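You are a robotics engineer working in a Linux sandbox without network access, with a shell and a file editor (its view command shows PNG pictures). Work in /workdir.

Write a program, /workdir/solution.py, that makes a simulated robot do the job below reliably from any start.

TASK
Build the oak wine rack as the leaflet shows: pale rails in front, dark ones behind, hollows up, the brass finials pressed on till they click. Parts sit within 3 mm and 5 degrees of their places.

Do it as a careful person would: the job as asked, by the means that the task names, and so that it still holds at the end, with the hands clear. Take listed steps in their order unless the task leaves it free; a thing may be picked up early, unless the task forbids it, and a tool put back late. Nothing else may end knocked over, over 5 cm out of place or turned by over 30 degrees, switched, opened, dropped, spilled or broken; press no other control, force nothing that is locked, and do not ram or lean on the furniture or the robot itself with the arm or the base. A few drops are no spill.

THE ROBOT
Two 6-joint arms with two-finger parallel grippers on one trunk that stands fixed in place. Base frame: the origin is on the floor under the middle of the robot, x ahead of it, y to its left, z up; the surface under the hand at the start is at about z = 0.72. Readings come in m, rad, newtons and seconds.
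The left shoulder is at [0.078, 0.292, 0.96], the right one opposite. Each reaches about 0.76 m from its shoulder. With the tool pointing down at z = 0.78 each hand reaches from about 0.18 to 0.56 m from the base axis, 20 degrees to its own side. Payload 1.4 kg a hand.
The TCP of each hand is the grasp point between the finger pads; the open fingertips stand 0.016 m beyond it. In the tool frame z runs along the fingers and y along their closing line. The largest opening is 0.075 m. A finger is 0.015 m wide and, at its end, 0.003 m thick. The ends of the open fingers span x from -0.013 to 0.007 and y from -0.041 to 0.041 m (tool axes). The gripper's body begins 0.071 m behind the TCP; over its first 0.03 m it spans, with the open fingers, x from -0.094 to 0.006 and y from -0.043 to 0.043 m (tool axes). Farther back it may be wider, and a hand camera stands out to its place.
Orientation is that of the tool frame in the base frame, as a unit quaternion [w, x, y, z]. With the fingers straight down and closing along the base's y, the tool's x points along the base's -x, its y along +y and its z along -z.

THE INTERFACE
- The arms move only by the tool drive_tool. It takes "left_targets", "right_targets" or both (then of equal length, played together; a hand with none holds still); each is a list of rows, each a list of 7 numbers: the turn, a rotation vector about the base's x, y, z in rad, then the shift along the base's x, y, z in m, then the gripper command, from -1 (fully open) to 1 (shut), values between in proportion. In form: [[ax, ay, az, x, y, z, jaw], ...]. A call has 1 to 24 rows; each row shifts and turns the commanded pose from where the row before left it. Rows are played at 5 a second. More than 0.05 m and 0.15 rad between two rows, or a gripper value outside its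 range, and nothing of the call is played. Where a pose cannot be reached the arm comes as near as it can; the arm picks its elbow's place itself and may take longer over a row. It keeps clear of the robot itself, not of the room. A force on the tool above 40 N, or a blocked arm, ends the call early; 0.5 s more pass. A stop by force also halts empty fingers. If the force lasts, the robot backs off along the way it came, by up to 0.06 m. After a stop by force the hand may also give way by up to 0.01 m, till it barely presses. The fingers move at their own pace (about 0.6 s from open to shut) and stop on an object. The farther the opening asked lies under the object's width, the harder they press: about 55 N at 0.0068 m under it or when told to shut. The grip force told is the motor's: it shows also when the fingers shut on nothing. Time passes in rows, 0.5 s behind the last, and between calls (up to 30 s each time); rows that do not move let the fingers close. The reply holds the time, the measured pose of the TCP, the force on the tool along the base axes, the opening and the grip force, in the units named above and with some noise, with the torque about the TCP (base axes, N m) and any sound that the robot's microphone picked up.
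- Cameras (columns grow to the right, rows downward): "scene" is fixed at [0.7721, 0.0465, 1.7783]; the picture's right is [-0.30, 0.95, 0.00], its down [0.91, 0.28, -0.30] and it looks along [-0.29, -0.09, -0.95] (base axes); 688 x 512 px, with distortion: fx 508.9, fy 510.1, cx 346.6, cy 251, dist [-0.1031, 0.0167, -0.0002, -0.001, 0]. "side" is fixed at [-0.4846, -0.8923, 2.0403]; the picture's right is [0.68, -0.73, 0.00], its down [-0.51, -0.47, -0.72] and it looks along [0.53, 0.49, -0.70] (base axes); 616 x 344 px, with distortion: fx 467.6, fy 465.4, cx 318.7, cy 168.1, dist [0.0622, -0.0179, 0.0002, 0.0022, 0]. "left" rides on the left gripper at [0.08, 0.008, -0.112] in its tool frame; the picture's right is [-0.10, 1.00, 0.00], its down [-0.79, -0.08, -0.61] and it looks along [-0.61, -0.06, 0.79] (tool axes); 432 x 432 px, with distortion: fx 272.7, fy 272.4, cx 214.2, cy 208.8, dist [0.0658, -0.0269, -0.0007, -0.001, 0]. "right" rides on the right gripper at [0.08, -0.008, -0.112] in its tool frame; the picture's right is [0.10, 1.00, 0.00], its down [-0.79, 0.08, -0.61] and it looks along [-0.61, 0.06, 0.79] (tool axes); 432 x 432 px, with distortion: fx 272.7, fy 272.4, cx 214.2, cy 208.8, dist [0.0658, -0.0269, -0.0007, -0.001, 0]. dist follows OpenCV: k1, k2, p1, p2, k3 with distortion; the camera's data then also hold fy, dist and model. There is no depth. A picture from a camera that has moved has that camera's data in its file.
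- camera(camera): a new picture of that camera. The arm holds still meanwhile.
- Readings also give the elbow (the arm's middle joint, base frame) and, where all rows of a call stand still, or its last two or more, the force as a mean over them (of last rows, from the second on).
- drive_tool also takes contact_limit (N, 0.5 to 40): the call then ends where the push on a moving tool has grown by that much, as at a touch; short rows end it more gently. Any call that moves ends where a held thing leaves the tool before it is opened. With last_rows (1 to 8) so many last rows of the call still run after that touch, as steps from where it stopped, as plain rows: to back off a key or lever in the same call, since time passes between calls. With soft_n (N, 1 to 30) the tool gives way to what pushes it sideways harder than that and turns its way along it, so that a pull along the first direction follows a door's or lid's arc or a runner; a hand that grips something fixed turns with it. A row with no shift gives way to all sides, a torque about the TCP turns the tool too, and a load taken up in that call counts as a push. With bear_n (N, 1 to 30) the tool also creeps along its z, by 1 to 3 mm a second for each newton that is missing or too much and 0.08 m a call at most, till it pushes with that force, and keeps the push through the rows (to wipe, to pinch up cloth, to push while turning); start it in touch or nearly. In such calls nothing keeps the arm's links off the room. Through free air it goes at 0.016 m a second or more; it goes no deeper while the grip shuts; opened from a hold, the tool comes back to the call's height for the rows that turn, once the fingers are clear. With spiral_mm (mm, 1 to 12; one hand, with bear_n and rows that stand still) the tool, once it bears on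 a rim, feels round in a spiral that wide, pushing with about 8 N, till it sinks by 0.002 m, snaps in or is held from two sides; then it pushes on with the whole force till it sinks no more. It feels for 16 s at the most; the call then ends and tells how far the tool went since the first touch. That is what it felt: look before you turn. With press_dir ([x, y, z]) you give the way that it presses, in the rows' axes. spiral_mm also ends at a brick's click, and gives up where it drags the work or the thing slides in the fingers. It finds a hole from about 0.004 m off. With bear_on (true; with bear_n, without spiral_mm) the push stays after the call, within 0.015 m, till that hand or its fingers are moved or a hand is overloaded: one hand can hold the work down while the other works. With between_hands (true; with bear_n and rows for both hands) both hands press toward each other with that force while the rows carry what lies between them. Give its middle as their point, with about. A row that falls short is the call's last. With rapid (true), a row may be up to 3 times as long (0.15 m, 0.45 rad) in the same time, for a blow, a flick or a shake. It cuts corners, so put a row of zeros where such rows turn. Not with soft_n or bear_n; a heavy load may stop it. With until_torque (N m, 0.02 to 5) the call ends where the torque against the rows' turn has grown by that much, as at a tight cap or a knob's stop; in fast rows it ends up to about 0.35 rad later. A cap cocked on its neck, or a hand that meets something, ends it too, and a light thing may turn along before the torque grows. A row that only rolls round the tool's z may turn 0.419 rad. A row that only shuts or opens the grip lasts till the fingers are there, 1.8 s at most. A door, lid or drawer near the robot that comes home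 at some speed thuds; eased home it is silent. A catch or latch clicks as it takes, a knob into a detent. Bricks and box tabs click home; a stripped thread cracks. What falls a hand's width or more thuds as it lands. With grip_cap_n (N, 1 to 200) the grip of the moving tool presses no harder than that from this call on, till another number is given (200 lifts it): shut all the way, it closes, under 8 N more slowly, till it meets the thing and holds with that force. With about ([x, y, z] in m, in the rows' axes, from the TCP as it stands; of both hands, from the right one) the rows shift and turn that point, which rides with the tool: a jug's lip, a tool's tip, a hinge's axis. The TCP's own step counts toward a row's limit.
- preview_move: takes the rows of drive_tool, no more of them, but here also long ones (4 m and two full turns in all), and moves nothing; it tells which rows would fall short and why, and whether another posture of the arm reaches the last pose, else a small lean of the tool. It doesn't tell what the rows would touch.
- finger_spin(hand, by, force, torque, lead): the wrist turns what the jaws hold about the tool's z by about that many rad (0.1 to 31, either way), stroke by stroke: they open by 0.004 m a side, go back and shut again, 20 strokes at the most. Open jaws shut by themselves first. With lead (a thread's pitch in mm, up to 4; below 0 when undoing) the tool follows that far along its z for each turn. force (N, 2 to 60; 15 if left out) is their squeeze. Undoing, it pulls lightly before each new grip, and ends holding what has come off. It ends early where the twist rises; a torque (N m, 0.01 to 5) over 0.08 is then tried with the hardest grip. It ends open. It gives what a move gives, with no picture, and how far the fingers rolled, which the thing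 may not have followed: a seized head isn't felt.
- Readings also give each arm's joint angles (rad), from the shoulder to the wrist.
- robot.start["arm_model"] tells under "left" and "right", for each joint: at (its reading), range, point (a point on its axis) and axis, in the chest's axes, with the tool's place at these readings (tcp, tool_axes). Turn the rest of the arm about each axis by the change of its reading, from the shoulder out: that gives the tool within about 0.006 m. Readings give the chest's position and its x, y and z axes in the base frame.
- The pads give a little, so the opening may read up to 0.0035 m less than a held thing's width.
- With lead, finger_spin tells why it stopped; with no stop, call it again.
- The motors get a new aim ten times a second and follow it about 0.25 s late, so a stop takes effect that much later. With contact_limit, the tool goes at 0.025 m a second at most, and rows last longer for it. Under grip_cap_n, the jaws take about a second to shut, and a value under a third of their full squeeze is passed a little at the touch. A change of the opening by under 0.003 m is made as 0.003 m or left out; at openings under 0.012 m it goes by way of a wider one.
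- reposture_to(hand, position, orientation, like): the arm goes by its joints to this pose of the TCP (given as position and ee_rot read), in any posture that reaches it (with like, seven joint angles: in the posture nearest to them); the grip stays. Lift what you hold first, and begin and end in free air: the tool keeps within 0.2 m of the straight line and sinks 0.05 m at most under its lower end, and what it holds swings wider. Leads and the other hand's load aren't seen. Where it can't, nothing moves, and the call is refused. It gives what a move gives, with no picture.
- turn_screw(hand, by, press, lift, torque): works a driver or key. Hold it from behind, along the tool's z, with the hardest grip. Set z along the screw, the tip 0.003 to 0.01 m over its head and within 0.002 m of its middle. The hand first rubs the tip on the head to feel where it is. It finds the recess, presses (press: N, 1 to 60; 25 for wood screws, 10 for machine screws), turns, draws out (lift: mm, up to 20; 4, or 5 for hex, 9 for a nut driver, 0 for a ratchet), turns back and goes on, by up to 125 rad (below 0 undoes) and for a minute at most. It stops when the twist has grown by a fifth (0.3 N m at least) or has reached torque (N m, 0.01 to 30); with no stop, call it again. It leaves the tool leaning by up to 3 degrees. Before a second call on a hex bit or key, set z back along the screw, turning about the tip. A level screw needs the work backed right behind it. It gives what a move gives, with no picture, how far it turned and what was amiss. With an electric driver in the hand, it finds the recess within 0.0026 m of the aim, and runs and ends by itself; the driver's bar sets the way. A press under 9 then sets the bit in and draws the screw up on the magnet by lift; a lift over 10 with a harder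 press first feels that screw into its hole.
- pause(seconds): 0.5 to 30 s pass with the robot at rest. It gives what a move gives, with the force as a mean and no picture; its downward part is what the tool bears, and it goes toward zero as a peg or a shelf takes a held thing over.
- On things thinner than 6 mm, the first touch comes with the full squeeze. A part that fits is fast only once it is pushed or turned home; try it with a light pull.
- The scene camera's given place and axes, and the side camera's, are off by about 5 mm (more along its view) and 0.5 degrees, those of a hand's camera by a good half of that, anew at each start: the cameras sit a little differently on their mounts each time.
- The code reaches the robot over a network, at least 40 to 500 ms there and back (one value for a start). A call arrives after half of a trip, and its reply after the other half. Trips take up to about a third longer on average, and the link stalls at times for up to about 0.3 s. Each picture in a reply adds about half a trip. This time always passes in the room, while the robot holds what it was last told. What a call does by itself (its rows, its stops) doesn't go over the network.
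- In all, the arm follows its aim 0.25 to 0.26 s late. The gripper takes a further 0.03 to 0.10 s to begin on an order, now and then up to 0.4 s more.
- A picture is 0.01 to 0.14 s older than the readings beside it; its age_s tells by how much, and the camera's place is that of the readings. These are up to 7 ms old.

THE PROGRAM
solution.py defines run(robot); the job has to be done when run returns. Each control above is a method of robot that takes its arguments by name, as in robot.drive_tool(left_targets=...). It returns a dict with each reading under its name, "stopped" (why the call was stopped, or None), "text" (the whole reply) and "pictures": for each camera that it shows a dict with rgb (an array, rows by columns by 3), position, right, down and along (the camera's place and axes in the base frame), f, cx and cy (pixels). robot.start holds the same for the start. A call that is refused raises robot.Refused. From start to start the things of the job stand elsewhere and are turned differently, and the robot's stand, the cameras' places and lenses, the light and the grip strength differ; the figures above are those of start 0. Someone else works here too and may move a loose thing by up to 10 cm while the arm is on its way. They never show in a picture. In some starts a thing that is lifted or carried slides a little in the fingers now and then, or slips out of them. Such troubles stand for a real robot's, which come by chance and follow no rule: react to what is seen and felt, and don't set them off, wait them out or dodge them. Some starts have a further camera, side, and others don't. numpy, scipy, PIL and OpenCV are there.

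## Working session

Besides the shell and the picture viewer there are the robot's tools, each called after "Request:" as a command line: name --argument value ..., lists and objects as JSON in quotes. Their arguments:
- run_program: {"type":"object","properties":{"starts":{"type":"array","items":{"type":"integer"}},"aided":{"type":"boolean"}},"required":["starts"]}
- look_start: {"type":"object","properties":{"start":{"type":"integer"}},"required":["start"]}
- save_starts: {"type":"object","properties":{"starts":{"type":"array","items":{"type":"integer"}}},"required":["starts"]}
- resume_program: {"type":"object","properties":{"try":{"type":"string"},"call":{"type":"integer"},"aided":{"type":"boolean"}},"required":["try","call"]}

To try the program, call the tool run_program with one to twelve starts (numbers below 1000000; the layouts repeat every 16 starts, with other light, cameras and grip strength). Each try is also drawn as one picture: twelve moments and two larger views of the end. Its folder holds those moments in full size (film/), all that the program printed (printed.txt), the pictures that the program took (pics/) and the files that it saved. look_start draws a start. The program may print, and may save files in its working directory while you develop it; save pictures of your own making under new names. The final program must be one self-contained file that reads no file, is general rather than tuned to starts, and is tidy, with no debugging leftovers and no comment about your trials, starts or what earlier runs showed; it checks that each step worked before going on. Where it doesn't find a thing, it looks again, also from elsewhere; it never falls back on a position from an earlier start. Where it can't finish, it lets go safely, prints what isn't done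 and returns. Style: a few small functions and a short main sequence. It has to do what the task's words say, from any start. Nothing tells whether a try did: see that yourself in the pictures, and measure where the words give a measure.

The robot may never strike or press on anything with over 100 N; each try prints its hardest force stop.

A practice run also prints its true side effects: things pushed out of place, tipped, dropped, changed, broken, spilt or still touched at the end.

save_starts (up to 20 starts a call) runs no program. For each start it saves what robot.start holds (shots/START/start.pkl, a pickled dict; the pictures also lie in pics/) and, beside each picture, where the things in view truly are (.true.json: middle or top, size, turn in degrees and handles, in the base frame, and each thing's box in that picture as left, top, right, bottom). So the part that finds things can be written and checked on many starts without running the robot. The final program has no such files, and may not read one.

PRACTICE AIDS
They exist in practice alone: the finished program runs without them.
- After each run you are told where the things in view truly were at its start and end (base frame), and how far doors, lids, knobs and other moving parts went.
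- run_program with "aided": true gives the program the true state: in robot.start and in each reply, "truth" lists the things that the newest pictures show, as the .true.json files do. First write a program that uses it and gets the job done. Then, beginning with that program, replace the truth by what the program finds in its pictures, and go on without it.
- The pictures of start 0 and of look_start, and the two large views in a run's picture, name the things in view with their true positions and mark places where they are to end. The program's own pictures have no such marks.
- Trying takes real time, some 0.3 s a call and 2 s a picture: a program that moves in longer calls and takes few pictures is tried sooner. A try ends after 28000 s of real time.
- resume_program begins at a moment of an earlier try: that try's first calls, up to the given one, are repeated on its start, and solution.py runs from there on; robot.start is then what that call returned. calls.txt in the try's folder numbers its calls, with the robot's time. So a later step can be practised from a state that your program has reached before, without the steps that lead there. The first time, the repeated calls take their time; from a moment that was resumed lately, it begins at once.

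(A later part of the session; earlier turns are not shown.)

```bash
cd /workdir && cat src/h_rig.py src/h_search.py
```

```text
# ---------------------------------------------------------------- both arms and the cameras

TABLE = 0.72
WORKPLACE = np.array([0.5, 0, TABLE + 18 * MM])
RESTING = spread([2 * MM, 2 * MM, 0], [0, 0, 0.02])
CREEPING = spread([0.2 * MM, 0.1 * MM, 0.2 * MM], np.array([0.1, 0.3, 0.1]) * DEG)
SLIPPING = spread([2 * MM, 0.2 * MM, 2 * MM], np.array([0.5, 3, 0.5]) * DEG)
REACH = np.array([1.0, 1.0, 0.8, 0.5, 0.4, 0.3])


class Trouble(Exception):
    """A step did not go as planned; that may put a part's place in doubt."""

    def __init__(self, why, part=None):
        super().__init__(why)
        self.part = part


def apart(a, b):
    """The distance between joint angles, each weighted by how much of the arm it moves."""
    return np.linalg.norm((a - b) * REACH, axis=-1)


def between(a, b, step):
    """Rows of joint angles from a to b."""
    return np.linspace(a, b, int(apart(a, b) / step) + 2)


def find_path(start, goal, free, random):
    """Joint waypoints from start to goal whose legs are all free, by growing a tree from each end."""
    if free(start, goal):
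        return [start, goal]
    trees = [[[start]], [[goal]]]
    for k in range(400):
        grown, other = trees[k % 2], trees[1 - k % 2]
        wish = start + (goal - start) * random.uniform(-0.1, 1.1)
        wish += random.normal(size=6) * (0.1 + k / 400) / REACH ** 0.5
        wish = np.clip(wish, LIMITS[0] + 0.15, LIMITS[1] - 0.15)
        branch = min(grown, key=lambda path: apart(path[-1], wish))
        tip = branch[-1] + (wish - branch[-1]) * min(1, random.uniform(0.1, 0.6) / apart(branch[-1], wish))
        if free(branch[-1], tip):
            grown.append(branch + [tip])
            partner = min(other, key=lambda path: apart(path[-1], tip))
            if free(partner[-1], tip):
                return shorten((grown[-1] + partner[::-1])[::-1 if k % 2 else 1], free)
    return None


def shorten(path, free):
    """The path without the waypoints that can be skipped."""
    if len(path) < 3:
        return path
    onward = next((k for k in range(len(path) - 1, 1, -1) if free(path[0], path[k])), 1)
    return [path[0]] + shorten(path[onward:], free)


def improve(path, free, hazard, random):
    """Bend a joint path bit by bit so that it stays free and gathers less hazard on its way."""
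    def cost(*points):
        return sum(apart(a, b) * hazard(np.linspace(a, b, 9)[1::2]).mean() for a, b in zip(points, points[1:]))

    for longest, size in ((1.0, 0.25), (0.4, 0.12), (0.25, 0.06)):
        path = [point for a, b in zip(path, path[1:]) for point in between(a, b, longest)[:-1]] + path[-1:]
        for k in random.permutation(list(range(1, len(path) - 1)) * 40):
            a, old, b = path[k - 1:k + 2]
            new = old + ((a + b) / 2 - old) * random.uniform() ** 2 + random.normal(size=6) * size * random.uniform()
            if margin(new) > 0.1 and cost(a, new, b) < cost(a, old, b) and free(a, new) and free(new, b):
                path[k] = new
    return path


def paced(path, speed):
    """A joint path cut into rows that start and end gently."""
    fine = np.vstack([between(a, b, 0.004) for a, b in zip(path, path[1:])])
    tools = link_poses(fine)[6]
    shifts = np.linalg.norm(np.diff(tools[:, :3, 3], axis=0), axis=1)
    turns = Rotation.from_matrix(tools[1:, :3, :3] @ tools[:-1, :3, :3].transpose(0, 2, 1)).magnitude()
    gone = np.r_[0, np.cumsum(np.maximum(shifts, turns / 3))]
    count = int(1.3 * gone[-1] / (0.2 * speed)) + 1
    share = np.arange(1, count + 1) / count
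    share -= 0.3 * np.sin(2 * np.pi * share) / (2 * np.pi)
    return np.stack([np.interp(share * gone[-1], gone, column) for column in fine.T], 1)


class Rig:
    """The robot with all that it believes about itself and the kit."""

    def __init__(self, robot):
        self.robot, self.belief, self.random = robot, Belief(32), np.random.default_rng(0)
        self.arms = [Arm(self.belief, robot.start, side) for side in ("left", "right")]
        self.overhead = Frame(self.belief, View(robot.start["pictures"]["scene"]).pose, spread(6 * MM, 0.6 * DEG))
        chest = pose(robot.start["chest position"])
        self.fixtures = [Thing("stand", STAND, chest), Thing("stand", STAND, chest, berth=0.01, as_read=True)]
        self.base = Frame(self.belief, pose(-Z), np.zeros((6, 6)), None, "base", BASE)
        self.lost = [Frame(self.belief, pose(), RESTING, None, kind, SHAPES[kind])
                     for kind, count in COUNTS.items() for _ in range(count)]
        self.parts, self.unchecked, self.seats = [], set(), rack_seats()
        self.reply, self.snapped = robot.start, False

    def other(self, arm):
        return self.arms[arm is self.arms[0]]

    def obstacles(self, arm=None, but=()):
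        """All that an arm must keep clear of; with no arm given, all but the arms."""
        carriers = (None, self.other(arm)) if arm else (None,)
        parts = [part for part in self.parts if part not in but and part.carrier in carriers]
        things = [Thing(part.kind, part.shape, part.pose) for part in [self.base] + parts]
        return things + self.fixtures + (self.other(arm).bulk() if arm else [])

    def loose(self, kind=None):
        """The known parts that are neither held nor fitted."""
        fitted = [seat.part for seat in self.seats]
        return [part for part in self.parts if part not in fitted and not part.carrier and kind in (None, part.kind)]

    def lose(self, part):
        self.parts.remove(part)
        self.lost.append(part)
        part.reset(part.pose, RESTING)

    def order(self, control, **arguments):
        """Make a move and take in its readings; returns why it ended early, if it did."""
        try:
            reply = self.reply = control(**arguments)
        except self.robot.Refused as refusal:
            return str(refusal)
        self.snapped |= "snap" in str(reply.get("heard"))
        for arm in self.arms:
            arm.read(read_pose(reply, arm.side), arm.angles(reply[arm.side + "_joint angles"]), 0.0007)
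            arm.opening = reply[arm.side + "_gripper_width"]
        return reply["stopped"] or next((name for name in reply if "out of reach" in name), None)

    def drive(self, arm, aims, opening=None, rest=2, rapid=False):
        """Aim at rows of joint angles, then rest for some rows."""
        arm.asked = arm.asked if opening is None else opening
        commands = [np.clip(aim + arm.brace(aim), LIMITS[0] + 0.002, LIMITS[1] - 0.002) for aim in aims]
        tools = link_poses(np.vstack([arm.command] + commands + commands[-1:] * rest))[6]
        rows = []
        for a, b in zip(tools, tools[1:]):
            shift, angle = np.split(gap(b, a), 2)
            count = int(max(np.linalg.norm(shift) / 0.049, np.linalg.norm(angle) / 0.148) / (3 if rapid else 1)) + 1
            rows += [[*(angle / count).tolist(), *(shift / count).tolist(), max(1 - arm.asked / 0.0375, -1.0)]] * count
        for k in range(0, len(rows), 24):
            if why := self.order(self.robot.drive_tool, **{arm.side + "_targets": rows[k:k + 24]}, rapid=rapid):
                self.anchor(arm)
                raise Trouble(why)
        arm.aim, arm.command = aims[-1], commands[-1]

    def follow(self, arm, path, speed, opening=None):
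        """Go along joint waypoints, leading each joint by what its friction holds it back."""
        rows, lead, aims = paced([arm.q, *path], speed), np.clip(arm.aim - arm.q, -2.5 * LAG, 2.5 * LAG), []
        for a, b in zip(np.vstack([arm.q, rows]), rows):
            lead = lead + (arm.lag(np.sign(b - a)) - lead) * np.clip(np.abs(b - a) / 0.003, 0, 1)
            aims.append(b + lead)
        self.drive(arm, aims, opening)

    def slide(self, arm, goal, speed=0.06, free=True):
        """Go in a straight line to a true pose of the tool."""
        tool, before = arm.pose, arm.q
        path = arm.joints_for(np.array([nudge(tool, share * gap(goal, tool)) for share in np.linspace(0.2, 1, 5)]))
        if margin(path).min() < 0:
            raise Trouble("out of reach")
        self.follow(arm, path, speed)
        if free:
            arm.learn_lags(before)

    def step(self, arm, change, free=True):
        """Turn some joints a little, and leave the others stuck."""
        lead, lag, before = arm.aim - arm.q, arm.lag(np.sign(change)), arm.q
        self.drive(arm, [arm.aim + change + np.where(lag * lead >= 0.6 * lag ** 2, 0, 0.9 * lag - lead)])
        if free:
            arm.learn_lags(before)

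    def settle(self, arm, errors, tolerance):
        """Shrink errors, given with their slopes by the joints, by the few joints whose jerks cost least."""
        for _ in range(10):
            error, J = errors()
            if np.linalg.norm(error) < tolerance or arm.strained():
                break
            plans = []
            for used in itertools.product((0, 1), repeat=6):
                change = np.linalg.solve((J * used).T @ (J * used) + 0.03 ** 2 * np.eye(6), (J * used).T @ error)
                jerks = J * used * JERK * np.where(change * (arm.aim - arm.q) > 0, 1, 1.5)
                plans.append((((error - J @ change) ** 2).sum() + (jerks ** 2).sum(), change))
            cost, change = min(plans, key=lambda plan: plan[0])
            if cost > 0.85 * error @ error:
                break
            self.step(arm, np.where(np.abs(change) > 1e-6, change, 0))
        return np.linalg.norm(errors()[0])

    def settle_at(self, arm, goal, tolerance=0.0018):
        weights = np.repeat([1, 0.06], 3)

        def errors():
            return gap(goal, arm.pose) * weights, arm.jacobian(arm.pose[:3, 3]) * weights[:, None]

        return self.settle(arm, errors, tolerance)

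    def anchor(self, arm):
        """Command the arm by an absolute pose, so that its command is known again."""
        q = np.clip(arm.q, LIMITS[0] + 0.02, LIMITS[1] - 0.02)
        tool = arm.foot @ link_poses(q)[6, 0]
        quaternion = np.roll(Rotation.from_matrix(tool[:3, :3]).as_quat(), 1)
        self.order(self.robot.reposture_to, hand=arm.side, position=tool[:3, 3].tolist(),
                   orientation=quaternion.tolist(), like=list(self.reply[arm.side + "_joint angles"]))
        arm.aim = arm.command = q

    def hazard(self, shape, poses):
        """How bad a fall would be from each pose: high up, near the mat's edge, into the rack, onto what can tip."""
        to_base, points = inv(self.base.pose), spine(shape, 0.08)
        points = carry(to_base @ poses, points).reshape(len(poses), -1, 3)
        level = points[..., :2]
        outside = np.linalg.norm(np.maximum(np.abs(level - [-0.03, 0]) - [0.1, 0.28], 0), axis=2)
        inside = np.clip(([0.1, 0.15] - np.abs(level)).min(2) / 0.04, 0, 1) * (points.shape[1] < 3)
        tippy = [apply(to_base, part.pose[:3, 3])[:2] for part in self.loose() if part.kind in ("post", "finial")]
        crowded = sum(np.exp(-((level - spot) ** 2).sum(2) / 0.05 ** 2) for spot in tippy)
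        return ((0.5 + points[..., 2] / 0.1) * (1 + outside / 0.05 + inside + crowded)).mean(1)

    def plan(self, arm, goal, opening):
        """Joint waypoints that keep the arm and its load clear of everything, and the load low over the mat."""
        things, ends, load = self.obstacles(arm), np.array([arm.q, goal]), arm.held
        rooms = np.array([arm.room(end, opening, things, load) for end in ends]) - 0.002

        def free(growth, a, b):
            rows = between(a, b, 0.03)
            spare = (rooms + growth * apart(rows[:, None], ends)).min(1, keepdims=True)
            ample = 0.015 + growth / 8 * (1 + len(arm.shunned))
            return arm.room(rows, opening, things, load, np.minimum(spare, ample)) > 0

        def hazard(rows):
            return self.hazard(load.shape, arm.links(rows)[6] @ load.local)

        for clear in (functools.partial(free, growth) for growth in (0.1, 0.03, 0)):
            if path := find_path(arm.q, goal, clear, self.random):
                return improve(path, clear, hazard, self.random) if load else path
        raise Trouble("no free way")

    def travel(self, arm, goal, opening=None):
        """Go to joint angles, gently with a load."""
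        if margin(goal) < 0:
            raise Trouble("out of reach")
        path = self.plan(arm, goal, max(arm.opening, opening or 0))
        arm.lags = (arm.lags + LAG) / 2
        self.follow(arm, path[1:], 0.1 if arm.held else 0.18, opening)
        if arm.strained():
            raise Trouble(f"the {arm.side} arm is held back")

    def view(self, name):
        """A new picture, with what the robot covers in it masked."""
        view = View(self.robot.camera(camera=name)["pictures"][name], self.overhead)
        for arm in self.arms:
            if arm.side == name:
                arm.read(view.pose @ inv(arm.mount), arm.q, 0.0002)
                view.camera = arm.camera
        view.pose = view.camera.pose
        view.blot(view.free, [thing for arm in self.arms for thing in arm.body()[-1 if arm.side == name else 0:]])
        return view

    def look(self, names, watched=()):
        """Take pictures and correct the belief by them; returns the edges that were sought."""
        return self.study([self.view(name) for name in names], watched)

    def study(self, views, watched=()):
        for part in watched:
            part.loosen(CREEPING if part.carrier else RESTING / 100)
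        cameras = [view.camera for view in views]
        doubts = [(arm.drift, np.diag(DRIFT ** 2)) for arm in self.arms if arm.camera in cameras]
        doubts += [(part.slot, SLIPPING if part.carrier else RESTING) for part in watched]
        return best_fit(self.belief, views, [self.base] + self.parts, watched, doubts, 4 if watched else 8)

    def find_fingers(self, arm, picture):
        """Learn how a hand's camera sits from where it shows the fingers."""
        view = View(picture, arm.camera)
        fit(self.belief, [view], lambda view, _: FingerEdges(view, arm), (20, 14, 10, 7, 5, 3, 2, 2, 2))
# ---------------------------------------------------------------- finding things

CELL = 3 * MM
GRID = np.moveaxis(np.mgrid[-0.4:0.4:CELL, -0.65:0.65:CELL, 0:1][..., 0], 0, -1)
RAIL_RESTS = {0: [0], 90: [0, 180], 180: [0]}
RESTS = {"dark rail": RAIL_RESTS, "pale rail": RAIL_RESTS, "post": {0: [0], 90: [0, 180]}, "tie": {0: [0]},
         "finial": {0: [0], 90: range(0, 360, 45)}}


def scan(view, likeness, points, yaws, around, width):
    """Scores and poses near a place at which the points, turned by some yaw, best lie on patches of that width."""
    cells = GRID + around

    @functools.lru_cache(None)
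    def layer(height):
        pixels = view.project(cells.reshape(-1, 3) + Z * height)
        image = view.sample(likeness, pixels.reshape(*cells.shape[:2], 2))
        image *= view.shows(pixels, 0).reshape(image.shape)
        return cv2.GaussianBlur(image, (0, 0), 1.7) - cv2.GaussianBlur(image, (0, 0), width / CELL)

    scores = np.array([sum(np.roll(layer(round(z, 3)), (-round(x / CELL), -round(y / CELL)), (0, 1))
                           for x, y, z in points @ turn(Z * yaw).T) for yaw in yaws]) / len(points)
    best = scores.max(0)
    peaks = np.argwhere((best >= cv2.dilate(best, np.ones((11, 11)))) & (best > 0.12))
    found = [(best[i, j], pose(cells[i, j], turn(Z * yaws[scores[:, i, j].argmax()]))) for i, j in peaks]
    return sorted(found, key=first, reverse=True)


def find_base(rig, view):
    """Find the base board by its colour and fit the mat round it; it then fixes the frame for all else."""
    points = np.array(list(itertools.product(np.linspace(-92, 92, 9), np.linspace(-117, 117, 11), [16]))) * MM
    for _, T in scan(view, view.likeness("green"), points, np.arange(-60, 61, 2) * DEG, WORKPLACE, 0.15)[:3]:
        rig.base.reset(T, spread([5 * MM, 5 * MM, 0], [0, 0, 1.5 * DEG]))
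        if (support(best_fit(rig.belief, [view], [rig.base], doubts=[(rig.base.slot, RESTING)])) or 0) > 0.55:
            rig.belief.fix(rig.base.slot)
            return True
    return False


def on_floor(rig, shape, T, eye):
    """A pose over the mat, moved along the line of sight till it rests on what is really under it."""
    drop = min(cast([rig.base], point + Z, -Z[None])[0][0] - point[2] for point in apply(T, spine(shape, 0.004)))
    rise = max(1 - drop - rig.base.pose[2, 3], -0.018)
    return pose((eye - T[:3, 3]) * rise / (eye[2] - T[2, 3])) @ T


def overlaps(rig, shape, T):
    return clearance(rig.obstacles(), apply(T, spine(shape, 0.01))) < 0.002


def at_rest(shape, tilt):
    """The pose of a shape that lies on level ground, tipped about its x."""
    T = pose(R=turn(X * tilt * DEG))
    return raised(T, -apply(T, shape.bounds)[:, 2].min())


def spun(T, angles):
    return [nudge(T, np.r_[0, 0, 0, Z * angle * DEG]) for angle in angles]


def guesses(rig, view, kind, count):
    """Likely poses for a part of this kind among what the known things leave unexplained."""
    shape, colour, found = SHAPES[kind], SHAPES[kind].solids[0].colour, []
    likeness = view.blot(view.blot(view.likeness(colour), rig.parts), [rig.base], colour)
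    for tilt, angles in RESTS[kind].items():
        points = apply(at_rest(shape, tilt), spine(shape, 0.022))
        yaws = np.arange(0, np.pi, CELL / (np.abs(points[:, :2]).max() + 0.001))
        peaks = ((score, on_floor(rig, shape, T @ at_rest(shape, tilt), view.pose[:3, 3]))
                 for score, T in scan(view, likeness, points, yaws, rig.base.pose[:3, 3], 0.02)
                 if (np.abs(apply(inv(rig.base.pose), T[:3, 3]) + X * 0.04) < [0.24, 0.5, 1]).all())
        free = itertools.islice(((score, T) for score, T in peaks if not overlaps(rig, shape, T)), count)
        found += [(score, guess) for score, T in free for guess in spun(T, angles)]
    return found


def fit_part(rig, view, part, T):
    """Fit one part alone from a guessed pose; returns how well its edges agree, favouring the upright."""
    yaw = min(0.3, 4 * MM / np.abs(part.shape.bounds).max())
    part.reset(T, spread([3 * MM, 3 * MM, 0.3 * MM], [0.003, 0.003, yaw]))
    things = [rig.base, part] + [other for other in rig.parts if other is not part]
    edges, = fit(rig.belief, [view], lambda view, _: Edges(view, things, 2, part), (6, 4, 2.5, 2))
    weights = np.where(edges.shading, 0.5, 1)
    return edges.hits() @ weights / (weights.sum() + 4) + 0.05 * (T[2, 2] > 0.9)


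def ranked(rig, view, part, guesses):
    """Agreement and fitted pose for scored guesses, the best first; the belief stays as it was."""
    belief, found = rig.belief, []
    mean, cov, guess = belief.mean, belief.cov, part.guess
    for score, T in guesses:
        belief.mean, belief.cov = mean.copy(), cov.copy()
        found.append((fit_part(rig, view, part, T), score, part.pose))
    belief.mean, belief.cov, part.guess = mean, cov, guess
    return [(agreement, T) for agreement, _, T in sorted(found, key=lambda guess: -guess[0] - guess[1])]


def find_parts(rig, view, kind):
    """Look for the lost parts of one kind."""
    lost = [part for part in rig.lost if part.kind == kind]
    for agreement, T in ranked(rig, view, lost[0], guesses(rig, view, kind, len(lost) + 2)) if lost else ():
        if lost and agreement > 0.6 and not overlaps(rig, SHAPES[kind], T):
            part = min(lost, key=lambda part: np.linalg.norm(gap(part.pose, T)[:3]))
            fit_part(rig, view, part, T)
            lost.remove(part)
            rig.lost.remove(part)
            rig.parts.append(part)
            rig.unchecked.add(part)


def check_part(rig, view, part):
    """Settle from a near view which way up a part lies."""
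    T, shape = part.pose, part.shape
    ground = pose([*T[:2, 3], apply(T, shape.bounds)[:, 2].min()], turn(Z * np.arctan2(T[1, 0], T[0, 0])))
    ways = [(0, way) for tilt, yaws in RESTS[part.kind].items() for way in spun(ground @ at_rest(shape, tilt), yaws)]
    agreement, T = ranked(rig, view, part, ways)[0]
    if agreement > 0.55:
        fit_part(rig, view, part, T)
        rig.unchecked.remove(part)
```

```bash
cd /workdir && cat src/i_plan.py src/j_skills.py
```

```text
# ---------------------------------------------------------------- choosing grips


@dataclass(eq=False)
class Grip:
    """A way to hold a part: the tool's pose in the part's frame."""
    tool: np.ndarray
    width: float
    cost: float = 0.0
    pickable: bool = True

    @property
    def opening(self):
        return self.width + (0.02 if self.pickable else 0.012)


def grips_about(closing, ahead, point, width, inset=0, back=0, cost=0, pickable=True):
    """Grips that close along one line, turned about it in steps; the TCP is inset towards a face, or set back."""
    grips = []
    for angle, flip in itertools.product(np.arange(0, 360, 7.5) * DEG, (1, -1)):
        z = turn(closing * angle) @ ahead
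        place = np.array(point) - inset * unit(ahead * (z @ ahead)) - back * z
        axes = np.array([np.cross(flip * closing, z), flip * closing, z]).T
        grips.append(Grip(pose(place * MM, axes), width * MM, cost, pickable))
    return grips


def all_grips(kind):
    if kind == "post":
        return [grip for z, back in ((8, 0), (22, 0), (15, 10))
                for grip in grips_about(Y, -Z, (0, 0, z), 24, back=back, cost=back / 20)]
    if kind == "finial":
        return [grip for back, cost in ((9.5, 0), (12, 0.3))
                for grip in grips_about(Y, -Z, (0, 0, -1), 21, back=back, cost=cost)
                + grips_about(Z, X, (0, 0, -1), 28, back=back, cost=cost + 1)[:2]]
    if kind == "tie":
        return [grip for x in (0, 25, 60) for grip in grips_about(Y, -Z, (x, 0, 0), 24, 8, cost=x / 100)]
    grips, slant = [], unit(Y + Z)
    for x in (0, 90):
        grips += grips_about(Y, -Z, (x, 0, 0), 24, 9, cost=x / 200)
        grips += grips_about(Z, Y, (x, 0, 0), 24, 6, cost=x / 200 + 0.1)
    for x in (-90, 0, 90):
        grips += grips_about(slant, np.cross(slant, X), (x, 0, 0), 34, 5, cost=abs(x) / 200 + 0.1, pickable=False)
    return grips


def hand_room(grip, opening, thing, backs=(0, 0.02, 0.04)):
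    hand = hand_points(round(opening / MM))
    tools = np.array([grip.tool @ pose(-back * Z) for back in backs])
    return clearance([thing], carry(tools, hand[:, :3]), np.tile(hand[:, 3], len(backs)))


@functools.lru_cache(None)
def grips_of(kind):
    """The grips in which the hand itself stays clear of the part."""
    part = Thing(kind, SHAPES[kind])
    return [grip for grip in all_grips(kind) if hand_room(grip, grip.opening, part) > 0.0055]


@functools.lru_cache(None)
def twins(kind):
    """The turns that leave a part as it was."""
    if kind in ("post", "finial"):
        return np.array([pose(R=turn(Z * angle * DEG)) for angle in range(0, 360, 15)])
    return np.array([pose(R=turn(axis * np.pi)) for axis in ((0 * Z, Z, X, Y) if kind == "tie" else (0 * Z, Z))])


def raised(T, height):
    return pose(Z * height) @ T


def backed(T, distance):
    return T @ pose(-Z * distance)


@dataclass
class Hold:
    """An arm with a grip on a part somewhere, and how well that suits; the tool's pose is part @ twin @ grip."""
    arm: Arm
    grip: Grip
    twin: np.ndarray
    cost: float
    short: float = 0.0

    @property
    def tool(self):
        return self.twin @ self.grip.tool


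def tightness(room):
    return np.inf if room < 0.0025 else (max(0.012 - room, 0) / 0.012) ** 2


def holds(arm, kind, grips, place, rise, things, shorts=(0.0,)):
    """For each grip that allows it, the best way to have it on a part at place, to lift that and to back off."""
    if not grips:
        return []
    tools = place @ twins(kind) @ np.array([grip.tool for grip in grips])[:, None]
    stages = [tools, backed(tools, 0.02), backed(tools, 0.045), raised(tools, rise / 2), raised(tools, rise)]
    stages = np.stack(stages, 2)
    q = arm.joints_for(stages)
    costs, found = arm.effort(q), []
    for i, grip in enumerate(grips):
        best = Hold(arm, grip, None, np.inf)
        for k, short in itertools.product(np.argsort(costs[i]), shorts):
            cost = costs[i, k] + (0.3 + 12 * short) * bool(short)
            if cost < best.cost - 0.03:
                rows = arm.joints_for(np.r_[raised(stages[i, k, :3], short), stages[i, k, 3:]]) if short else q[i, k]
                cost += tightness(arm.room(rows, grip.opening, things))
                best = min(best, Hold(arm, grip, twins(kind)[k], cost, short), key=cost_of)
        found += [best] * bool(best.cost < np.inf)
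    return sorted(found, key=cost_of)


@dataclass
class Meeting:
    """Where the giver brings a part, as joint angles, and how the other hand takes it there."""
    q: np.ndarray
    take: Hold
    cost: float


@functools.lru_cache(None)
def middle_poses():
    """Many tool poses in front of the robot."""
    random = np.random.default_rng(0)
    poses = np.tile(np.eye(4), (24000, 1, 1))
    poses[:, :3, :3] = Rotation.from_quat(random.normal(size=(len(poses), 4))).as_matrix()
    poses[:, :3, 3] = random.uniform([0.22, -0.25, TABLE + 0.08], [0.55, 0.25, TABLE + 0.42], (len(poses), 3))
    return poses


def hands_apart(grip, other):
    """Whether one hand can take a part by a grip while the other holds it."""
    jaws = Thing("jaws", jaw_shape(round(other.opening / MM)), other.tool, 0.02)
    return hand_room(grip, grip.opening, jaws) > 0.012


def find_meeting(rig, giver, grip, kind, offers, things):
    """The best way to pass a part from this grip to one of the other arm's holds, or None."""
    taker, tools = rig.other(giver), middle_poses()
    tools = tools[margin(giver.joints_for(tools)) > 0.15]
    giving, places = giver.joints_for(np.stack([tools, backed(tools, 0.045)], 1)), tools @ inv(grip.tool)
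    ease = giver.effort(giving) + 2 * (places[:, 2, 3] - TABLE) + 0.5 * (1 - np.abs(places[:, 2, 2]))
    ease += 8 * np.maximum(-0.18 - apply(inv(rig.base.pose), places[:, :3, 3])[:, 0], 0)
    takes = (Hold(taker, offer.grip, twin, offer.cost + offer.grip.cost)
             for offer in offers if offer.arm is taker for twin in twins(kind)[:4])
    options = []
    for take in itertools.islice((take for take in takes if hands_apart(Grip(take.tool, take.grip.width), grip)), 14):
        taking = taker.joints_for(np.stack([places @ take.tool, backed(places @ take.tool, 0.045)], 1))
        costs = take.cost + ease + taker.effort(taking)
        options += [(costs[k], k, taking[k], take) for k in np.argsort(costs)[:60] if costs[k] < np.inf]
    for cost, k, taking, take in sorted(options, key=first):
        if (clearance(things, apply(places[k], SHAPES[kind].skin), 0.02) > 0.01
                and taker.room(taking, take.grip.opening, things + giver.bulk(giving[k, 0])) > 0.015
                and giver.room(giving[k], grip.opening, things + taker.bulk(taking[0])) > 0.015):
            return Meeting(giving[k, 0], take, cost + 1)
    return None
# ---------------------------------------------------------------- taking and fitting parts

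PARKED = np.array([0.45, -0.07, 0.15, 1.41, -0.34, 1.31])


@dataclass(eq=False)
class Seat:
    """A place in the rack: the kind of part, the pegs that it goes over, and how deep."""
    kind: str
    pegs: list
    tier: int
    depth: float
    part: Frame = None
    done: bool = False


def rack_seats():
    """The leaflet's steps in order; within a step, the back comes first."""
    seats = []
    for tier in range(3):
        seats += [Seat("dark rail", [0, 1], tier, 42 * MM), Seat("pale rail", [2, 3], tier, 42 * MM)]
        seats += [Seat("post", [k], tier, 18 * MM) for k in range(4) if tier < 2]
    seats += [Seat("tie", [k, k + 2], 2, 18 * MM) for k in (0, 1)]
    return seats + [Seat("finial", [k], 2, 10 * MM) for k in range(4)]


def peg_tips(rig, seat):
    if seat.tier == 0:
        return apply(rig.base.pose, [np.array([*PEGS[k], 58]) * MM for k in seat.pegs])
    posts = [s.part for k in seat.pegs for s in rig.seats if (s.kind, s.pegs, s.tier) == ("post", [k], seat.tier - 1)]
    return np.array([apply(post.pose, Z * 76 * MM) for post in posts])


def seated_pose(rig, seat):
    """Where the part belongs, going by the pegs as they stand."""
    tips, up = peg_tips(rig, seat), rig.base.pose[:3, 2]
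    along = tips[0] - tips[-1] if len(tips) > 1 else rig.base.pose[:3, 0]
    across = unit(np.cross(up, along))
    middle = tips.mean(0) - up * (seat.depth + SHAPES[seat.kind].bounds[0, 2])
    return pose(middle, np.array([np.cross(across, up), across, up]).T)


def mouths(part):
    """The lower openings of a part's holes."""
    half = {"tie": 80 * MM, "pale rail": 110 * MM, "dark rail": 110 * MM}.get(part.kind, 0)
    T = part.pose
    return apply(T, [[x, 0, part.shape.bounds[0, 2] * np.sign(T[2, 2])] for x in ((-half, half) if half else (0,))])


def park(rig, arm):
    goal = PARKED * [arm.sign, 1, 1, 1, arm.sign, arm.sign]
    if np.abs(goal - arm.q).max() > 0.1:
        rig.travel(arm, goal, None if arm.held else 0.075)


def seen(rig, cameras, part):
    """Look at a part; returns whether it is about where it was thought to be, or hidden in the fingers."""
    share = support(rig.look(cameras, [part]), part)
    return bool(part.carrier) if share is None else share > 0.35


def insist_on(rig, cameras, part):
    if not seen(rig, cameras, part):
        raise Trouble(f"the {part.kind} is not seen where it should be", part)


def grasp(rig, part, hold):
    """Shut the fingers on a part that lies between them; from then on it rides with the hand."""
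    arm, grip = hold.arm, hold.grip
    rig.drive(arm, [arm.aim], grip.width + 0.002, rest=0)
    rig.drive(arm, [arm.aim], 0.0)
    if abs(arm.opening + 0.001 - grip.width) > 0.004:
        raise Trouble(f"the {part.kind} is not between the fingers")
    off = gap(inv(arm.pose) @ part.pose @ hold.twin, inv(grip.tool))
    local = nudge(inv(grip.tool), off * [1, 0, 1, not grip.pickable, 1, not grip.pickable])
    askew = np.array([0.6, 1, 0.6]) if grip.pickable else 1.5
    part.reset(local, spread([0.8 * MM, 0.4 * MM, 0.8 * MM], askew * DEG), arm)
    arm.held, arm.grip = part, grip


def close_in(rig, part, hold, cameras):
    """Bring the open fingers round a part, looking at it on the way."""
    arm = hold.arm
    for back in (0.018, 0.0):
        insist_on(rig, cameras, part)
        rig.slide(arm, backed(part.pose @ hold.tool, back))
    if rig.settle_at(arm, part.pose @ hold.tool) > 0.005:
        raise Trouble(f"the hand does not get round the {part.kind}")


def pick(rig, part, hold):
    arm = hold.arm
    part.loosen(RESTING / 10)
    rig.travel(arm, arm.joints_for(backed(part.pose @ hold.tool, 0.045)), hold.grip.opening)
    close_in(rig, part, hold, [arm.side])
    grasp(rig, part, hold)
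    rig.slide(arm, raised(arm.pose, 0.04))
    rig.look([arm.side], [part])


def hand_over(rig, giver, meeting):
    part, hold, taker = giver.held, meeting.take, meeting.take.arm
    rig.travel(giver, meeting.q)
    rig.travel(taker, taker.joints_for(backed(part.pose @ hold.tool, 0.045)), hold.grip.opening)
    close_in(rig, part, hold, [taker.side, giver.side])
    grasp(rig, part, hold)
    giver.held = None
    rig.drive(giver, [giver.aim], giver.grip.opening + 0.008)
    rig.slide(giver, backed(giver.pose, 0.045))
    rig.look([taker.side, giver.side], [part])


def sight_doubt(eyes, points, things):
    """How uncertain the points' level places stay when seen from these eyes."""
    knowledge = np.tile(np.eye(3), (len(points), 1, 1))
    for eye in eyes:
        rays, far = unit(points - eye[:3, 3]), np.linalg.norm(points - eye[:3, 3], axis=1)
        x, y, z = (rays @ eye[:3, :3]).T
        framed = (np.abs(x) < 0.7 * z) & (y > -0.7 * z) & (y < 0.05 * z)
        shown = framed & (cast(things, eye[:3, 3], rays)[0] > far - 0.02)
        knowledge += (shown / far ** 2)[:, None, None] * (np.eye(3) - rays[:, None] * rays[:, :, None])
    return np.linalg.inv(knowledge)[:, [0, 1, 2], [0, 1, 2]].mean(0) @ [1, 1, 0.3]


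def viewpoints(point):
    """Poses of a hand's camera that show a point above the fingers."""
    angles = itertools.product(range(0, 360, 15), (20, 35, 50, 65), (-70, -35, 0, 35, 70))
    sights = Rotation.from_euler("ZYX", list(angles), degrees=True).as_matrix() @ np.array([Y, Z, X]).T
    return np.array([pose(point - far * R[:, 2], R @ turn(-0.33 * X)) for far in (0.22, 0.28, 0.35) for R in sights])


def watch(rig, arm, points, bodies, eyes=()):
    """Bring a free hand to where its camera adds most to the other eyes, clear of these bodies."""
    cameras = viewpoints(points.mean(0))
    q = arm.joints_for(cameras @ inv(arm.camera.local))
    things = rig.obstacles(arm) + bodies
    costs = arm.effort(q[:, None]) * 0.03 + 0.01 * apart(q, arm.q)
    screens = [thing for thing in things if not thing.as_read] + [other.held for other in rig.arms if other.held]
    best = (np.inf, None)
    for k in np.argsort(costs)[:150]:
        if costs[k] < best[0] and arm.room(q[k], arm.opening, things) >= 0.02:
            best = min(best, (costs[k] + sight_doubt([*eyes, cameras[k]], points, screens), k))
    if best[1] is not None:
        rig.travel(arm, q[best[1]])
    return [arm.side] * (best[1] is not None)


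def aim_errors(rig, arm, seat, offset):
    """How far the holes would miss the pegs if the shoulder alone lowered them; also their height and tilt."""
    part, tips, errors, slopes = arm.held, peg_tips(rig, seat), [], []
    for mouth in mouths(part):
        J = arm.jacobian(mouth)
        miss = min(tips - mouth, key=np.linalg.norm)
        rows = np.array([[1, 0, -J[0, 1] / J[2, 1]], [0, 1, -J[1, 1] / J[2, 1]], [0, 0, 0.4]]) / np.sqrt(len(tips))
        errors.append(rows @ (miss + offset * [1, 1, 0]) + rows[2] * offset[2])
        slopes.append(rows @ J[:3])
    up = part.pose[:3, 2] * np.sign(part.pose[2, 2])
    return np.concatenate(errors + [0.04 * np.cross(up, rig.base.pose[:3, 2])[:2]]), np.vstack(slopes + [0.04 * J[3:5]])


def sunk(rig, part, seat):
    """How far each hole has come down over its peg."""
    return peg_tips(rig, seat)[:, 2].mean() - mouths(part)[:, 2]


def astray(rig, part, seat):
    """How far the worst hole is beside its peg."""
    return np.linalg.norm((mouths(part)[:, None] - peg_tips(rig, seat))[..., :2], axis=2).min(1).max()


def engage(rig, arm, seat, twin, cameras):
    """Get the holes of the held part over the pegs' tips and a little way down."""
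    part = arm.held
    for attempt in range(5):
        aside = np.r_[rig.random.normal(size=2), 0] * 0.4 * MM * (attempt > 1)
        errors = functools.partial(aim_errors, rig, arm, seat, Z * 0.004 + aside)
        rig.slide(arm, raised(seated_pose(rig, seat), seat.depth + 0.006) @ twin @ inv(part.local), 0.04)
        for _ in range(4):
            rig.look(cameras, [part])
            before = arm.aim
            if np.linalg.norm(errors()[0]) > 0.0011:
                rig.settle(arm, errors, 0.0008)
            if arm.aim is before:
                break
        if arm.strained():
            break
        arm.aim = arm.q + 0.3 * (arm.aim - arm.q)
        lever = -arm.jacobian(part.pose[:3, 3])[2, 1]
        for longest in (0.02, 0.004, 0.004, 0.004):
            if sunk(rig, part, seat).min() < 0.005:
                rig.step(arm, np.eye(6)[1] * min(0.007 - sunk(rig, part, seat).min(), longest) / lever, free=False)
        if sunk(rig, part, seat).min() > 0.004:
            return
    raise Trouble(f"the {part.kind} does not go over its pegs")


def let_go(rig, arm, rests_at, drop):
    """Open the hand and draw it back; the part is to drop by so much."""
    part, arm.held = arm.held, None
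    part.reset(rests_at, spread([0.5 * MM, 0.5 * MM, 1 * MM + drop / 10], 0.004 + drop / 3))
    rig.drive(arm, [arm.aim], arm.grip.opening)
    rig.slide(arm, backed(arm.pose, 0.045))


def place(rig, seat, hold):
    """Fit the held part over its pegs while the other hand watches."""
    arm, part = hold.arm, hold.arm.held

    def tool(height):
        return raised(seated_pose(rig, seat), height) @ hold.twin @ inv(part.local)

    rig.travel(arm, arm.joints_for(tool(seat.depth + 0.02)))
    ahead = [thing for back in (0, 0.045) for thing in arm.bulk(arm.joints_for(backed(tool(hold.short), back)))]
    points = np.vstack([peg_tips(rig, seat) + Z * z for z in (-0.008, 0.008)])
    cameras = [arm.side] + watch(rig, rig.other(arm), points, ahead, [arm.camera.pose])
    insist_on(rig, cameras + ["scene"] * (len(seat.pegs) > 1), part)
    engage(rig, arm, seat, hold.twin, cameras)
    rig.slide(arm, tool(hold.short), 0.025, free=False)
    if not seen(rig, cameras, part) or sunk(rig, part, seat).min() < 0.004 or astray(rig, part, seat) > 0.007:
        raise Trouble(f"the {part.kind} has not gone over its pegs")
    seat.part = part
    let_go(rig, arm, seated_pose(rig, seat) @ hold.twin, seat.depth - sunk(rig, part, seat).min())
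    insist_on(rig, cameras, part)


def fingertip(tool):
    """The lowest point on the end of the shut fingers, in the tool's frame."""
    return np.array([np.clip(-40 * tool[2, 0], -6.5, 6.5), 0, 16]) * MM


def pressing_pose(rig, point):
    """The arm and tool pose whose shut fingertips bear on a point from above with the least give in the joints."""
    tools = [pose(R=turn(Z * yaw * DEG) @ turn(-Y * pitch * DEG) @ turn(X * lean * DEG) @ DOWN)
             for yaw, pitch, lean in itertools.product(range(-180, 180, 10), range(-10, 80, 4), (-15, 0, 15))]
    tools, options = np.array([pose(point - apply(tool, fingertip(tool))) @ tool for tool in tools]), []
    for arm in rig.arms:
        q = arm.joints_for(np.stack([tools, raised(tools, 0.02)], 1))
        costs = 0.3 * arm.effort(q) + 0.3 * tools[:, 2, 2]
        for k in np.flatnonzero(costs < np.inf):
            give = np.linalg.norm(jacobian(arm.links(q[k, 0])[:, 0], point)[2] / STIFFNESS)
            options.append((100 * give + costs[k], arm, tools[k]))
    for _, arm, tool in sorted(options, key=first):
        if arm.room(arm.joints_for(raised(tool, 0.012)), 0, rig.obstacles()) > 0.007:
            return arm, tool
    raise Trouble("no hand can press there")


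def push_down(rig, arm, force):
    """Raise the push of the fingertips to this force and take it off again; a firm one may end as a blocked move."""
    lead = -force * arm.jacobian(apply(arm.pose, fingertip(arm.pose)))[2] / STIFFNESS
    with contextlib.suppress(Trouble):
        rig.drive(arm, [arm.aim + share * lead for share in (0.15, 0.4, 0.7, 1, 1, 1, 0.6, 0.3, 0)], rapid=True)


def press(rig, part, spot, travel, forces):
    """Push a spot on a part down with the shut fingertips, ever harder till something snaps."""
    arm, tool = pressing_pose(rig, apply(part.pose, spot))
    park(rig, rig.other(arm))
    rig.travel(arm, arm.joints_for(raised(tool, 0.02)), 0.0)
    for force in (*forces, None):
        rig.look([arm.side], [part])
        if force is None or rig.snapped:
            break
        tool = pose(apply(part.pose, spot) - apply(tool, fingertip(tool))) @ tool
        rig.slide(arm, raised(tool, 0.003))
        rig.settle_at(arm, raised(tool, 0.003))
        rig.slide(arm, raised(tool, -travel), 0.02, free=False)
        push_down(rig, arm, force)
        rig.slide(arm, raised(tool, 0.02))
        part.loosen(spread([0, 0, travel], travel / 0.5))


def drive_home(rig, seat):
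    """Press a finial till it snaps, and any other part where it sits high."""
    part = seat.part
    heights = seat.depth - sunk(rig, part, seat)
    if seat.kind == "finial":
        if not rig.snapped:
            press(rig, part, Z * 13.3 * MM, 0.002, (19, 25, 31, 37))
        if not rig.snapped:
            raise Trouble("the finial does not click", part)
        seat.done = True
    elif heights.max() > 0.0025:
        inboard = 0.8 * apply(inv(part.pose), mouths(part)[heights.argmax()])[0]
        press(rig, part, [inboard, 0, part.shape.bounds[-1, 2] * np.sign(part.pose[2, 2])], heights.max(), (8,))
    else:
        seat.done = True
```

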